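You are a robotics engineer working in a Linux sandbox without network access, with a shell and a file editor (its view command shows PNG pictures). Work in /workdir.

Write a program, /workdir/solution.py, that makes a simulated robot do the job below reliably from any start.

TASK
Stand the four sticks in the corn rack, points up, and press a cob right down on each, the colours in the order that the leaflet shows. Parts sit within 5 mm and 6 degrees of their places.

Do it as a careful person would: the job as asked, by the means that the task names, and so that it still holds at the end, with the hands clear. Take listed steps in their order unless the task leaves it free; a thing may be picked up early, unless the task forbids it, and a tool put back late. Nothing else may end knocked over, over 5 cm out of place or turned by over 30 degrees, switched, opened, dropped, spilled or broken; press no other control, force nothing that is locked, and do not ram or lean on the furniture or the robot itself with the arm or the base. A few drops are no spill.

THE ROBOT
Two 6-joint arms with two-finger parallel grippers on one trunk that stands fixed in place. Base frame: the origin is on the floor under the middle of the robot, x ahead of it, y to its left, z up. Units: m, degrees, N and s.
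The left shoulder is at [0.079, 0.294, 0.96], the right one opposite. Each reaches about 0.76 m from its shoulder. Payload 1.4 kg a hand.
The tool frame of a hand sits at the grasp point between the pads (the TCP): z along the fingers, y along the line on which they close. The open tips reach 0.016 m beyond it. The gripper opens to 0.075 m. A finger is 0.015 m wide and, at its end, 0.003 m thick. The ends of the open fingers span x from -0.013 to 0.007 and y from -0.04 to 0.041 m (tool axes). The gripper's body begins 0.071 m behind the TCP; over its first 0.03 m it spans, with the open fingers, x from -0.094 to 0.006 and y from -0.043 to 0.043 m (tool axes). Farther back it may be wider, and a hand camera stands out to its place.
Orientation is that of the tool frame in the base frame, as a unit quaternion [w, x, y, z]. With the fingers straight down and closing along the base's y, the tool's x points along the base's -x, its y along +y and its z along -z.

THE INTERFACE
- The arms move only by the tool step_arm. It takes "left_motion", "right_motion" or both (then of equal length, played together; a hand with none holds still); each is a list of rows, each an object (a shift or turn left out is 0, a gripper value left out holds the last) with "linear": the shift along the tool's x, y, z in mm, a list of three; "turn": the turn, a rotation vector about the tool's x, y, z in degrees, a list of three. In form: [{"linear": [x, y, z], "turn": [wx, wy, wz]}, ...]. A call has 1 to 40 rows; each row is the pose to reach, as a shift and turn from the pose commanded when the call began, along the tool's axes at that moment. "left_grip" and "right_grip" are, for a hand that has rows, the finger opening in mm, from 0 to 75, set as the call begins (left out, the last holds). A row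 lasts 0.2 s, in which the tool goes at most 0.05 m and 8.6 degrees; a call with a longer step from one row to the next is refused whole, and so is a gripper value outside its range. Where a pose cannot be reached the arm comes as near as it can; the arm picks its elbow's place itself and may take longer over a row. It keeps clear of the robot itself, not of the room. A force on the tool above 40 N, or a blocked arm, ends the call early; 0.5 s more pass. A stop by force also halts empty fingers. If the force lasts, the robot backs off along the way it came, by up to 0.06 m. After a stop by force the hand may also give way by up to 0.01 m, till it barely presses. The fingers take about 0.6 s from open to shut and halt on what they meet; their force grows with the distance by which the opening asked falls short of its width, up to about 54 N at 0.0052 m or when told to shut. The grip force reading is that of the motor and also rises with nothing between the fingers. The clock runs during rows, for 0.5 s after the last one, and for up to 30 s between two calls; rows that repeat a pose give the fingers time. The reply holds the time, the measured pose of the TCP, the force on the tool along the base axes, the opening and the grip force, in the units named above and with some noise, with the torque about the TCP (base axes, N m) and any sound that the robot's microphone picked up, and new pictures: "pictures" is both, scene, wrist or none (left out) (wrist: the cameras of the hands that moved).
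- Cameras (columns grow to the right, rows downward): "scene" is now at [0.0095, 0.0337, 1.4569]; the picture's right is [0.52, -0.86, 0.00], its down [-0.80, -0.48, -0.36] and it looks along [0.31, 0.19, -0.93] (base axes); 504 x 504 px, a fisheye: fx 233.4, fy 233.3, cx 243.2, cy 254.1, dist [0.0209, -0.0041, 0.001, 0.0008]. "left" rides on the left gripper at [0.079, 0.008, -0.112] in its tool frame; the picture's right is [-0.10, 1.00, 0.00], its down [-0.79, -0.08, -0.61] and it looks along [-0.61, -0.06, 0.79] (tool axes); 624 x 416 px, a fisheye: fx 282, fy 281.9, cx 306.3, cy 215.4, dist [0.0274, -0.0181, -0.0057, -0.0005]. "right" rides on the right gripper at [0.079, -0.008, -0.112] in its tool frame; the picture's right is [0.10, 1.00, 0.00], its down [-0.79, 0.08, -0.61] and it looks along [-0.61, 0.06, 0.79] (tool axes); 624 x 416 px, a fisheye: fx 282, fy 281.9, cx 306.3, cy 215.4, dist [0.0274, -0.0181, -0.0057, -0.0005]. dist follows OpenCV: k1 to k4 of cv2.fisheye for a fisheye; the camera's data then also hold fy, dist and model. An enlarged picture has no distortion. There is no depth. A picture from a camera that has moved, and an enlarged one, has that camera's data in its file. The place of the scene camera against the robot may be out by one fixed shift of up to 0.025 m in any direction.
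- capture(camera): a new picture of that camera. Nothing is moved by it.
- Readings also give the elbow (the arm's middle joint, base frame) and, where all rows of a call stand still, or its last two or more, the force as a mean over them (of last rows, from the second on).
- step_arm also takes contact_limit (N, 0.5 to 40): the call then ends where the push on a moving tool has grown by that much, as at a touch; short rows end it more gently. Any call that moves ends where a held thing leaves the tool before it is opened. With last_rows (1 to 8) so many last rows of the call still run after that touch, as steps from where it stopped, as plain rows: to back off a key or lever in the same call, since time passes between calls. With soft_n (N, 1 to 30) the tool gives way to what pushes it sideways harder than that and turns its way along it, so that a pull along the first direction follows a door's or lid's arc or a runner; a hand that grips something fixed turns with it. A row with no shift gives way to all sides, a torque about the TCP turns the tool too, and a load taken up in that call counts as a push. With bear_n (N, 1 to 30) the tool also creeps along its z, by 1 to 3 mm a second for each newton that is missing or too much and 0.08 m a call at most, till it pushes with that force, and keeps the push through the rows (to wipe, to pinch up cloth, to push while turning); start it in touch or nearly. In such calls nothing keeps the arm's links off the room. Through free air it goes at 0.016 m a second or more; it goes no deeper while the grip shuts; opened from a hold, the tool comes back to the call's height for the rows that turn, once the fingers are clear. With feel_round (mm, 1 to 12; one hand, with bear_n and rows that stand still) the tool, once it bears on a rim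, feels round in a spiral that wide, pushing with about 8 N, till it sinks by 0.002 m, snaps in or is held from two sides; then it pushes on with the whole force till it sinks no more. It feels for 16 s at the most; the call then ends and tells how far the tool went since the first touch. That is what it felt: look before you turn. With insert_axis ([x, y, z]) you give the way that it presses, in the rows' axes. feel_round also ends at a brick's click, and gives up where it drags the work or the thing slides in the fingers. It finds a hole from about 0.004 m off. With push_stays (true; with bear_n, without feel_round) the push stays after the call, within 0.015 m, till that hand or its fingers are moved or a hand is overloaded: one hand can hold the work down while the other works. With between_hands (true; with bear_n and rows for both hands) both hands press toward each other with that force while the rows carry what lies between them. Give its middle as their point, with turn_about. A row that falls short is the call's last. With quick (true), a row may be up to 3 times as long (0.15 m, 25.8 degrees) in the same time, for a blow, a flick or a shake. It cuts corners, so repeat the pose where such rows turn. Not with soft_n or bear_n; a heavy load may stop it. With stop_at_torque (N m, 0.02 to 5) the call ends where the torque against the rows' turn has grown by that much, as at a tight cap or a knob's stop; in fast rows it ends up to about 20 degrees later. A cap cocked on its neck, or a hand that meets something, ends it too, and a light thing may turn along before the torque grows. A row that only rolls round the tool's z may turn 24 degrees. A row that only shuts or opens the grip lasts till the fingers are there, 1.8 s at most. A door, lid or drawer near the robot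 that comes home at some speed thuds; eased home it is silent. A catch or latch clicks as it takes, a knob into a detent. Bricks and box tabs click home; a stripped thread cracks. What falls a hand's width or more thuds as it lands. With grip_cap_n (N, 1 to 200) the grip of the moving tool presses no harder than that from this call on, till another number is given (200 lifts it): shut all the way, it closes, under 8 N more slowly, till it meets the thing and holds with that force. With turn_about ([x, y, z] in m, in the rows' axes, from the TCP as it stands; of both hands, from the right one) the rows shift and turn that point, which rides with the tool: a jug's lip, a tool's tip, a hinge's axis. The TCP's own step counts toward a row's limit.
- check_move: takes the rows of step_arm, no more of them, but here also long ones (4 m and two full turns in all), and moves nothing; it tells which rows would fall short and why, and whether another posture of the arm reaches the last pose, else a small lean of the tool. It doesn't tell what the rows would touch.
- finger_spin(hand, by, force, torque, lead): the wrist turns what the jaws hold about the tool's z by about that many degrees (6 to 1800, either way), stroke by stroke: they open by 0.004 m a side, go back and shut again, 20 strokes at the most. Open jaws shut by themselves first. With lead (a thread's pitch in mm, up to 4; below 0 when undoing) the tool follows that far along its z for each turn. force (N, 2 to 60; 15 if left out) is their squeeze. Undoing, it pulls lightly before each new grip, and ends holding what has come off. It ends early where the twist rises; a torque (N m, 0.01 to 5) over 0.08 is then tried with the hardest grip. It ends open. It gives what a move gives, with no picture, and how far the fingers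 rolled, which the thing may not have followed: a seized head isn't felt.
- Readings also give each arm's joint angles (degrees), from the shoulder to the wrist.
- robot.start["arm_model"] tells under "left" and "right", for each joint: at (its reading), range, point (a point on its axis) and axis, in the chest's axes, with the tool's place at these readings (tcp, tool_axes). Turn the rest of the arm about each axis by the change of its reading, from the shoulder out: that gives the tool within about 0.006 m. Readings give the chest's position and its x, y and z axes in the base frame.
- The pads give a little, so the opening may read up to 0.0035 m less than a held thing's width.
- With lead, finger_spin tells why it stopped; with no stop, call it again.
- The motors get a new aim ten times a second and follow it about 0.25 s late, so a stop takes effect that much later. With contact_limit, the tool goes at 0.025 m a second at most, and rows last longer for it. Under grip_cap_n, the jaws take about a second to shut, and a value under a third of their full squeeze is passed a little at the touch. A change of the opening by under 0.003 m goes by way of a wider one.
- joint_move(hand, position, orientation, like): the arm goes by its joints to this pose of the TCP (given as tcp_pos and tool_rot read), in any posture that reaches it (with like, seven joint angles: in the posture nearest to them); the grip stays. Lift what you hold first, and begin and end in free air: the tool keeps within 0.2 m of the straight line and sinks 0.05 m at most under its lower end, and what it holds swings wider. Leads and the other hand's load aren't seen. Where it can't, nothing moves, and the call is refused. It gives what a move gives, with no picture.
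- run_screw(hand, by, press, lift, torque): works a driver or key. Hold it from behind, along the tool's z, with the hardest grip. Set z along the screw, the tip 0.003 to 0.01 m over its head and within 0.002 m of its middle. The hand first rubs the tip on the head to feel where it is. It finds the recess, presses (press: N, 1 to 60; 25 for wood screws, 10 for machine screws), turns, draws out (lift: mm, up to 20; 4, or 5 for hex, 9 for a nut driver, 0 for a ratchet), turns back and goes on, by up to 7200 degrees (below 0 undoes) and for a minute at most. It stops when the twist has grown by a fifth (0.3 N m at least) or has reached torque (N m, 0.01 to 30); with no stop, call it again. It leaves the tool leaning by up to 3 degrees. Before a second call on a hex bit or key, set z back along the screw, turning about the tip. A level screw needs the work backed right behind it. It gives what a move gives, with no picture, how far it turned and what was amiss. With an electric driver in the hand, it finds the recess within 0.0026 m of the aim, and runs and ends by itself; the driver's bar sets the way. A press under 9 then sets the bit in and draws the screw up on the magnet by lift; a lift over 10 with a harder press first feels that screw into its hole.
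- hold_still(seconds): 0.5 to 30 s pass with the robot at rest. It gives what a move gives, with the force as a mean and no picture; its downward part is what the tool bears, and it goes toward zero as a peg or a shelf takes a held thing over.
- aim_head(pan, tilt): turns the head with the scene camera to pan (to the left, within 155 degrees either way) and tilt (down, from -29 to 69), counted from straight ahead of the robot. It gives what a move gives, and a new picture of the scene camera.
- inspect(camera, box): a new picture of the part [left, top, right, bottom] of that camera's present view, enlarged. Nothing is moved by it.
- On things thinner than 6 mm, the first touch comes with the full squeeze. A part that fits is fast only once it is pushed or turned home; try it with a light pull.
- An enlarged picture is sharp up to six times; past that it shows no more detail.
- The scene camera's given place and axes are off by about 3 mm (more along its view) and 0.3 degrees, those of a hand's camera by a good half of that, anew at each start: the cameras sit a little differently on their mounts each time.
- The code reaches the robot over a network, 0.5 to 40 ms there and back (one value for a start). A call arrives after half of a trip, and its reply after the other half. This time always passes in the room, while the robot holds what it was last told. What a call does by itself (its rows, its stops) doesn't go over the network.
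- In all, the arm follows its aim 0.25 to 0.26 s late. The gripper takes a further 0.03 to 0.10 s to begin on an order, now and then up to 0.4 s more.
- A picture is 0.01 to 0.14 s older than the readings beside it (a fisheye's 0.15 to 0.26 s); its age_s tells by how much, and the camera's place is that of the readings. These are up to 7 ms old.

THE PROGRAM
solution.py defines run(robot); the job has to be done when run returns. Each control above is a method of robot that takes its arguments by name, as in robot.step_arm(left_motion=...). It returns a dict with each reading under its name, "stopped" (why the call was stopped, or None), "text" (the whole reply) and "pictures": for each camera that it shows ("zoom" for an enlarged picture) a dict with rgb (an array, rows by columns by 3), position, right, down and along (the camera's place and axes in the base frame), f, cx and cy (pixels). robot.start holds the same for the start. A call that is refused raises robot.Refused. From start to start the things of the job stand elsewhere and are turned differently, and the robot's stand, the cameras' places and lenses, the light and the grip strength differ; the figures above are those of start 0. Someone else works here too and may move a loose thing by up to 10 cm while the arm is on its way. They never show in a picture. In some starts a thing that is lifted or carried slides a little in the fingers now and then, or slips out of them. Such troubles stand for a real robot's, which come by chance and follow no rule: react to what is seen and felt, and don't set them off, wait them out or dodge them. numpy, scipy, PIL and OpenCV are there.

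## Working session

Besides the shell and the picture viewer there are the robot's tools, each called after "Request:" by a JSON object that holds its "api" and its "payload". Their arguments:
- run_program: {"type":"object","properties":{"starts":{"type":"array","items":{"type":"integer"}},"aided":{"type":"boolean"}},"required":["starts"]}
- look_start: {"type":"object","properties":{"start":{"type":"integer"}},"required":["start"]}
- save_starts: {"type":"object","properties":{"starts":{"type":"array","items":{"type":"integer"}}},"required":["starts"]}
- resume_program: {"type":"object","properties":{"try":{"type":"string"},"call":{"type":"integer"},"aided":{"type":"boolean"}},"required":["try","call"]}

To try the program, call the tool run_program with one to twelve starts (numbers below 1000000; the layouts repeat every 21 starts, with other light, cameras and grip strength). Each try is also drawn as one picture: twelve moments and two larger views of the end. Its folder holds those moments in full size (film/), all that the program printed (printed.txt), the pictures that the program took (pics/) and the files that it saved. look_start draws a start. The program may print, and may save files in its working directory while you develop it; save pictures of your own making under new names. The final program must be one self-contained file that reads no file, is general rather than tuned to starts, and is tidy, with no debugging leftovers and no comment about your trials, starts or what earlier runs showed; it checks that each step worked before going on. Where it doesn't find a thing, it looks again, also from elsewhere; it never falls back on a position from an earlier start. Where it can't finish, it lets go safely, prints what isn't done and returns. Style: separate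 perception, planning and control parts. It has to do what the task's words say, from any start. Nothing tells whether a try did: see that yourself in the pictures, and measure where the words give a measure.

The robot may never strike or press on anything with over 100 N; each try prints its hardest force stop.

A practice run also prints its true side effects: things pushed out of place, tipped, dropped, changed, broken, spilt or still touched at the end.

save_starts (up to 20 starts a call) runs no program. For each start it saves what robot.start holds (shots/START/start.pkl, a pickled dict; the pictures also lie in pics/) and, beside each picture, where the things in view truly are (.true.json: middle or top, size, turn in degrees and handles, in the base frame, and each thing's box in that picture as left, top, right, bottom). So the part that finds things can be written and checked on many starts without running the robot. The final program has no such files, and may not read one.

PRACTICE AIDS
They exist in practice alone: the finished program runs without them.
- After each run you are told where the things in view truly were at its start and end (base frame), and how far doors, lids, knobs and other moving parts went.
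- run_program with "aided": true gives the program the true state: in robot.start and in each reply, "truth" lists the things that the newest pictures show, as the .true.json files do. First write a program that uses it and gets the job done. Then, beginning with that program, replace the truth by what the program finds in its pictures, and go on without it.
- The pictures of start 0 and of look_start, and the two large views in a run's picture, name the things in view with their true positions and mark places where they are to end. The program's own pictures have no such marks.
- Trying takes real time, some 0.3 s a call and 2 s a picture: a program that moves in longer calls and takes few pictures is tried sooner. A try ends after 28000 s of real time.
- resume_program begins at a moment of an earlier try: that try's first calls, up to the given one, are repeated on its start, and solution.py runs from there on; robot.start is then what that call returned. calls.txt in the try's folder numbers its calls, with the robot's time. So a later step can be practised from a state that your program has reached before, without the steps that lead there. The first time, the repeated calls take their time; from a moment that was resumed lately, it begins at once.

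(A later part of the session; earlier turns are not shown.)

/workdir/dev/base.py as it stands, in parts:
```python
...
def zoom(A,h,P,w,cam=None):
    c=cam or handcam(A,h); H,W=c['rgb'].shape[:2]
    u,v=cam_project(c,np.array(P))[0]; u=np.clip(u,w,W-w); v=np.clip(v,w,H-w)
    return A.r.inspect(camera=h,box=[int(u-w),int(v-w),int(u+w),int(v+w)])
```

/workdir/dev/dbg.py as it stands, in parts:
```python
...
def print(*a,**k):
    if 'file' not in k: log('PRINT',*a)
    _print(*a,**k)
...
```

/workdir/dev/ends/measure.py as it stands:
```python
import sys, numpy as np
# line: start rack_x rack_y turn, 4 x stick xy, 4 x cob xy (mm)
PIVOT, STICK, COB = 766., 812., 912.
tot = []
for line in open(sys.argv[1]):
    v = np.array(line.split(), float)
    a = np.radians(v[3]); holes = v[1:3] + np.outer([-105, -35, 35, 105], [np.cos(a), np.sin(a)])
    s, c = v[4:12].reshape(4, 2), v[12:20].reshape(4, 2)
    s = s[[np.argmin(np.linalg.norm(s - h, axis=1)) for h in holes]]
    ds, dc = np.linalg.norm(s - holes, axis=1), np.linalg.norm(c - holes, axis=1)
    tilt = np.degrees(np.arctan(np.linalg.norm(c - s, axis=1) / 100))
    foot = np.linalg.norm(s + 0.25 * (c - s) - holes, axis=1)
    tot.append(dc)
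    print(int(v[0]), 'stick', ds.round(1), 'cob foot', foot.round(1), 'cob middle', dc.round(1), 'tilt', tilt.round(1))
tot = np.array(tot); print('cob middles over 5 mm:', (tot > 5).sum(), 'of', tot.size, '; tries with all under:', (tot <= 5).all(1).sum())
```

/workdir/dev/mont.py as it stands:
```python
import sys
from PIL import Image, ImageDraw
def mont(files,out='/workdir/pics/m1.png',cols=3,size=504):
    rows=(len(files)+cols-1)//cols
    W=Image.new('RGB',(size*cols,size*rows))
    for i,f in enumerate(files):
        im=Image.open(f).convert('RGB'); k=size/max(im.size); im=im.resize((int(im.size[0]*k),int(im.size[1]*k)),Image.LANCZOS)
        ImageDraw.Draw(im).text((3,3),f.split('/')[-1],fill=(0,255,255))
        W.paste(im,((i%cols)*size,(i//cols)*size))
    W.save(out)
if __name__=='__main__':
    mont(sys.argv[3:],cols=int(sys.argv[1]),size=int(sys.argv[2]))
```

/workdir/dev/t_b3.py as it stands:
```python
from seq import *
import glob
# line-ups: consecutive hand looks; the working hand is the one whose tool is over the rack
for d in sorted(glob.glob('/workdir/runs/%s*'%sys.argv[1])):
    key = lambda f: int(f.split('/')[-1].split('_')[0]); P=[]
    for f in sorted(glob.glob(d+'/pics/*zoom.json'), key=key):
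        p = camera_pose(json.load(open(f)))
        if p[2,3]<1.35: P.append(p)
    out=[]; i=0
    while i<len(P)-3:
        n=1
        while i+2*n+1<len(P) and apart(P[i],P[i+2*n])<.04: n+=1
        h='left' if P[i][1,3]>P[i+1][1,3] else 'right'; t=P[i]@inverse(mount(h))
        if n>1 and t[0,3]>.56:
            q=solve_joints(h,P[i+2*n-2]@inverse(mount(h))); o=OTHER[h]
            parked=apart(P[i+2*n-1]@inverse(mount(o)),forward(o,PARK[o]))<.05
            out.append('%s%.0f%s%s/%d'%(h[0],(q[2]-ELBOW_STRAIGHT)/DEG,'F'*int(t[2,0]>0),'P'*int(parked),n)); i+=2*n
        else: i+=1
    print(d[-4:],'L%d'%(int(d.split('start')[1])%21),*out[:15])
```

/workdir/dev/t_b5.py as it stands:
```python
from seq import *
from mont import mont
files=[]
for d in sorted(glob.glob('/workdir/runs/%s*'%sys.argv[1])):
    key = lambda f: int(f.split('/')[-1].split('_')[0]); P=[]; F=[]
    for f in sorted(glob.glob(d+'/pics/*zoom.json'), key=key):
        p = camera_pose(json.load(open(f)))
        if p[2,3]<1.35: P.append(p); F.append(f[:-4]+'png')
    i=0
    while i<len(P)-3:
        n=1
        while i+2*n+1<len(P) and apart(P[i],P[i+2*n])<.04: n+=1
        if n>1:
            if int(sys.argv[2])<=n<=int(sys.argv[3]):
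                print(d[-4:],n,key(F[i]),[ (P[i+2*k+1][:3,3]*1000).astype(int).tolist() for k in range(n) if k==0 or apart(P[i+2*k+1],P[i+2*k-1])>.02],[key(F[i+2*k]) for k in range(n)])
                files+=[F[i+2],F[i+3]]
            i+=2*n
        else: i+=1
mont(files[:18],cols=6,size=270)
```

```bash
cd /workdir/dev; cat > ends/057.txt <<'EOF'
1101 743 -81 -89 739 25 741 -45 742 -115 743 -185 735 28 737 -41 738 -113 741 -184
1102 700 -41 -89 697 62 701 -5 699 -77 700 -148 694 58 705 -2 695 -79 697 -151
1106 591 176 -89 591 283 589 209 593 140 591 71 595 287 586 205 597 136 591 72
1107 598 120 -90 597 227 600 153 600 83 597 16 594 231 604 150 603 79 595 16
1108 638 124 -92 643 230 637 160 636 90 633 17 647 233 633 164 635 91 630 15
1109 700 30 -90 699 136 702 63 698 -4 699 -76 695 140 706 60 694 -2 696 -76
1111 700 30 -90 698 136 702 66 699 -4 700 -77 694 137 706 67 698 -2 700 -80
1113 700 52 -90 701 156 699 86 699 16 703 -52 704 152 698 83 696 12 706 -50
1116 750 80 -90 752 186 748 113 751 43 749 -26 756 189 744 110 753 40 747 -25
1125 700 30 -90 702 136 702 66 698 -4 699 -74 706 139 706 69 695 0 698 -71
1131 746 72 -88 741 175 744 105 746 35 748 -34 737 172 741 101 743 31 744 -35
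1139 723 187 166 623 212 823 159 755 177 691 196 818 156 750 175 696 198 626 210
EOF
python ends/measure.py ends/057.txt; python t_b3.py 057; python t_b5.py 057 9 60
```

```text
1101 stick [2.4 1.7 1.9 2.1] cob foot [3.6 3.1 3.  2.6] cob middle [7.4 7.4 6.4 4.3] tilt [2.9 3.2 2.6 1.3]
1102 stick [2.3 1.9 1.9 2.7] cob foot [3.5 3.1 3.  3.8] cob middle [7.3 6.9 6.4 7. ] tilt [2.9 2.9 2.6 2.4]
1106 stick [2.7 2.4 1.7 1.8] cob foot [4.1 3.7 3.1 1.8] cob middle [8.4 7.4 7.4 2.1] tilt [3.2 2.9 3.2 0.6]
1107 stick [2.2 2.8 2.8 1.4] cob foot [3.5 4.1 4.1 1.8] cob middle [7.2 7.8 7.8 3.2] tilt [2.9 2.9 2.9 1.1]
1108 stick [1.7 2.4 1.3 2.5] cob foot [3.  3.8 1.6 3.3] cob middle [6.7 8.  2.7 5.9] tilt [2.9 3.2 0.8 2.1]
1109 stick [1.4 2.8 2.2 1.4] cob foot [2.8 4.1 3.4 2. ] cob middle [7.1 7.8 6.7 4.1] tilt [3.2 2.9 2.6 1.7]
1111 stick [2.2 2.2 1.4 2. ] cob foot [3.2 3.2 2.  2.8] cob middle [6.3 6.3 3.6 5. ] tilt [2.4 2.4 1.3 1.7]
1113 stick [1.4 1.4 1.4 3.2] cob foot [2.7 2.2 2.7 4. ] cob middle [6.4 4.5 6.4 6.7] tilt [2.9 1.8 2.9 2.1]
1116 stick [2.2 2.8 2.2 1.4] cob foot [3.5 4.1 3.1 1.7] cob middle [7.2 7.8 5.8 3. ] tilt [2.9 2.9 2.1 1.3]
1125 stick [2.2 2.2 2.2 1.4] cob foot [3.5 3.5 3.4 2.2] cob middle [7.2 7.2 7.1 4.5] tilt [2.9 2.9 2.9 1.8]
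1131 stick [2.4 2.1 2.4 2. ] cob foot [3.6 3.3 3.6 3. ] cob middle [7.3 7.1 7.4 6. ] tilt [2.9 2.9 2.9 2.4]
1139 stick [3.2 2.5 2.  1.9] cob foot [4.6 3.8 3.4 2.8] cob middle [8.9 7.8 7.4 5.4] tilt [3.3 3.1 3.1 2.1]
cob middles over 5 mm: 38 of 48 ; tries with all under: 0
1101 L9 l28/3 r66/2 r35/5 r43/9 r42/4 l41/3 r42/2 r65/2 r67/2
1102 L10 l49/3 l45/2 r46/8 r55/2 l70/2 l50/2 r73/2 r53/3
1106 L14 l87/2 l87/2 l81/4 l72/2 l111/3 l92/2 l82/2 l66/2
1107 L15 l88/4 l85/4 l76/3 l66/2 l112/2 l93/2 l80/2 l68/2
1108 L16 l61/2 l74/2 l66/7 r41/2 l100/3 l91/2 l88/2 l55/2
1109 L17 l42/4 l54/3 l38/3 r48/3 l76/2 l63/2 l45/3 r44/2
1111 L19 l48/2 l57/3 l42/6 r44/2 l78/2 l66/2 l53/2 r55/2
1113 L0 l43/3 l54/5 l43/6 r38/6 l81/2 l65/3 l51/2 l33/3
1116 L3 l43/4 l34/6 l31/4 r33/2 l57/2 l51/2 l38/2 r47/2
1125 L12 l50/3 l38/16 l44/9 r51/4 l85/3 l70/2 r68/2 l37/3
1131 L18 l49/3 l41/3 l34/3 r37/5 l65/2 l57/2 l44/2 r47/2
1139 L5 l84/3 l44/10 l31/3 l44/4 l64/5 l41/2 l52/3 l87/2 l106/2
1101 9 488 [[609, 152, 862]] [488, 500, 506, 519, 531, 543, 553, 566, 578]
1125 16 288 [[590, -172, 849]] [288, 301, 314, 325, 336, 349, 362, 374, 386, 398, 410, 423, 434, 447, 460, 466]
1125 9 553 [[503, -202, 849]] [553, 566, 570, 579, 591, 600, 612, 626, 639]
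1139 10 332 [[562, -84, 862], [402, -25, 886], [533, -50, 868], [493, -23, 897], [340, 27, 896], [555, -69, 864], [533, -50, 868]] [332, 345, 358, 375, 391, 408, 425, 442, 459, 472]
```

View /workdir/pics/m1.png

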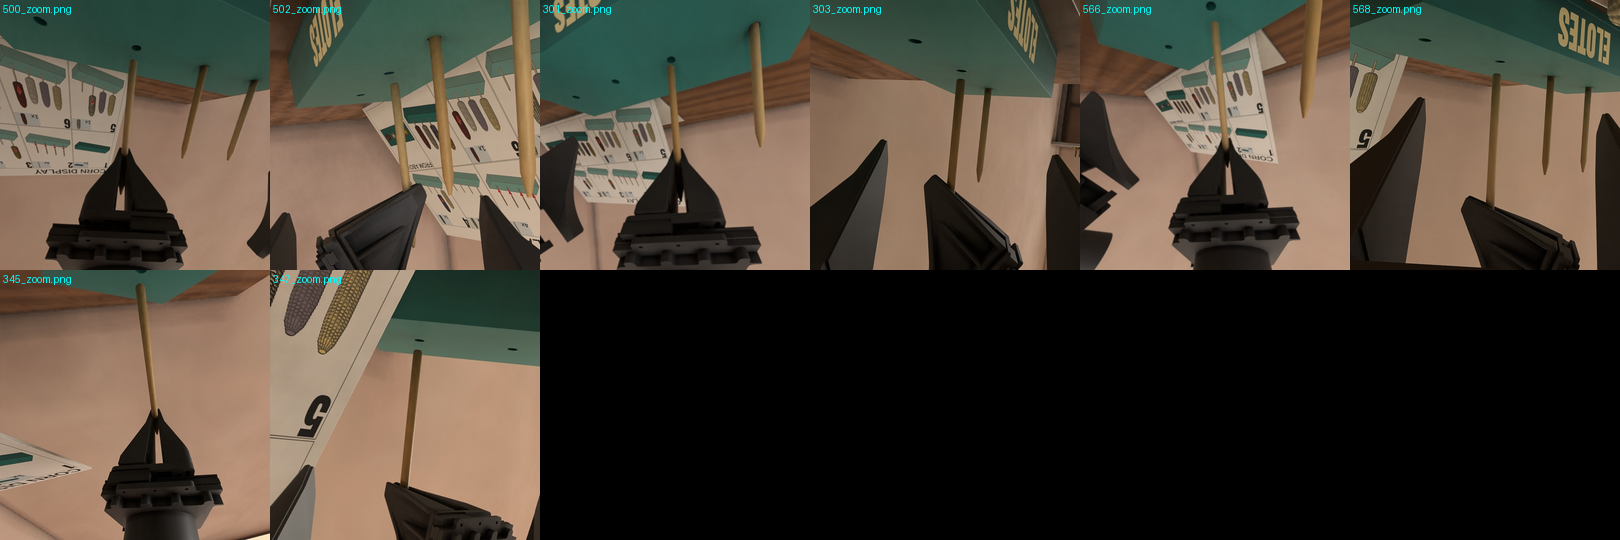

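View /workdir/runs/057_start1131/film.png

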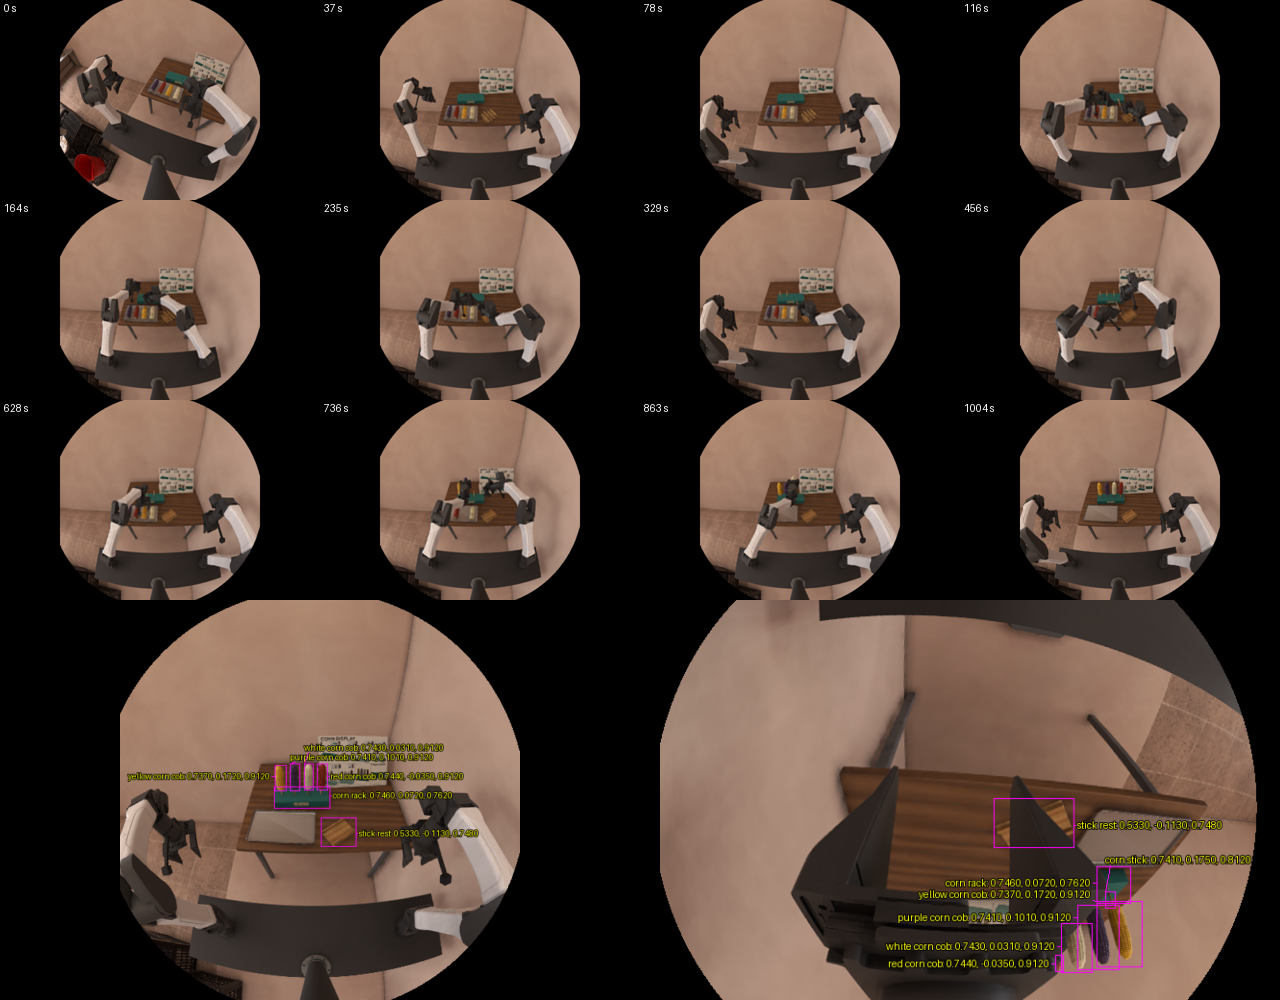

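```bash
cd /workdir/dev; cat > t_slip.py <<'EOF'
import glob
from mont import mont
files=[]
for s in (1102,1109,1111,1131,1139):
    d='/workdir/runs/057_start%d'%s
    key=lambda f:int(f.split('/')[-1].split('_')[0])
    fs=sorted(glob.glob(d+'/pics/*zoom.png'),key=key)
    calls=[int(l.split()[0]) for l in open(d+'/calls.txt') if 'inspect' in l]
    i=0
    while i<len(calls):
        n=1
        while i+n<len(calls) and calls[i+n]==calls[i]+n: n+=1
        if n>=7 and calls[i]>480: print(s,calls[i],key(fs[i])); files.append(fs[i+2 if s!=1139 else i+1])
        i+=n
mont(files,cols=4,size=380)
EOF
python t_slip.py; cd /workdir; cmp solution.py runs/057_start1139/solution.py && echo "same as tested"; grep -nE "open\(|pickle|truth|\.save|imwrite|np\.load|TODO|debug" solution.py; grep -niE "#.*(start [0-9]|trial|earlier run|layout)" solution.py; sed -n 1,32p solution.py
```

```text
1102 773 825
1109 648 698
1111 586 631
1111 748 798
1131 795 846
1131 845 897
1139 1101 1158
same as tested
"""Stand four sticks in the corn rack and press a cob down on each, in the leaflet's order.

The arms' readings are too rough for the job, so the program first calibrates both arms and
all cameras on the rack. Every part is picked up lying, passed between the hands where that
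gives a better hold, and guided into place under the eyes of both hand cameras.

Parts: geometry and kinematics, perception, planning, control. Lengths are in metres and
angles in radians; poses are 4 x 4 matrices in the base frame.
"""
import copy
import itertools
import re
from collections import Counter, defaultdict
from dataclasses import dataclass, replace

import cv2
import numpy as np
from scipy import ndimage
from scipy.optimize import least_squares
from scipy.spatial.distance import cdist
from scipy.spatial.transform import Rotation

# ======================================================================================
# Geometry and kinematics
# ======================================================================================

DEG = np.pi / 180
X, Y, Z = np.eye(3)
HANDS = ("left", "right")
SIGN = {"left": 1.0, "right": -1.0}
OTHER = {"left": "right", "right": "left"}
```

View /workdir/pics/m1.png

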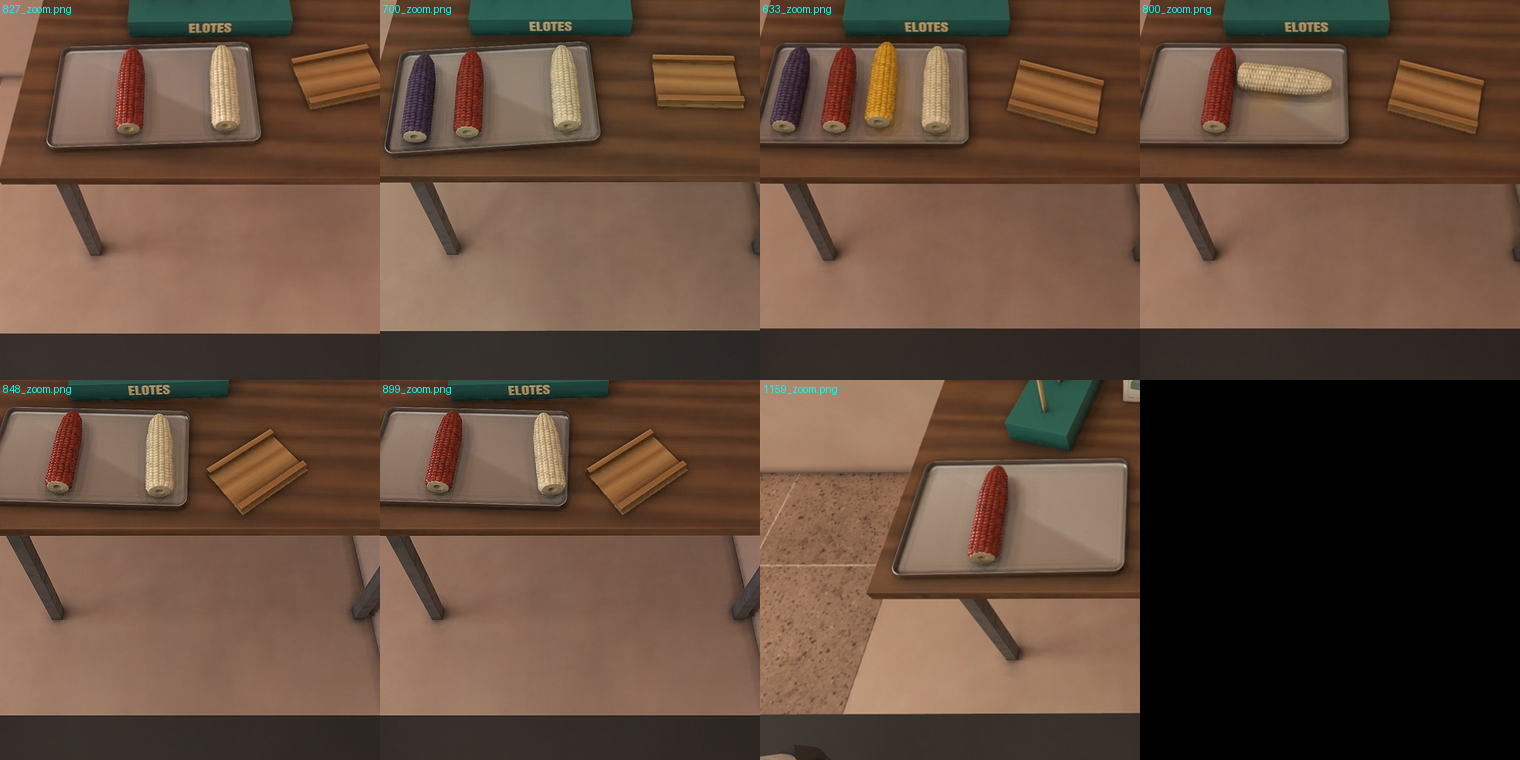

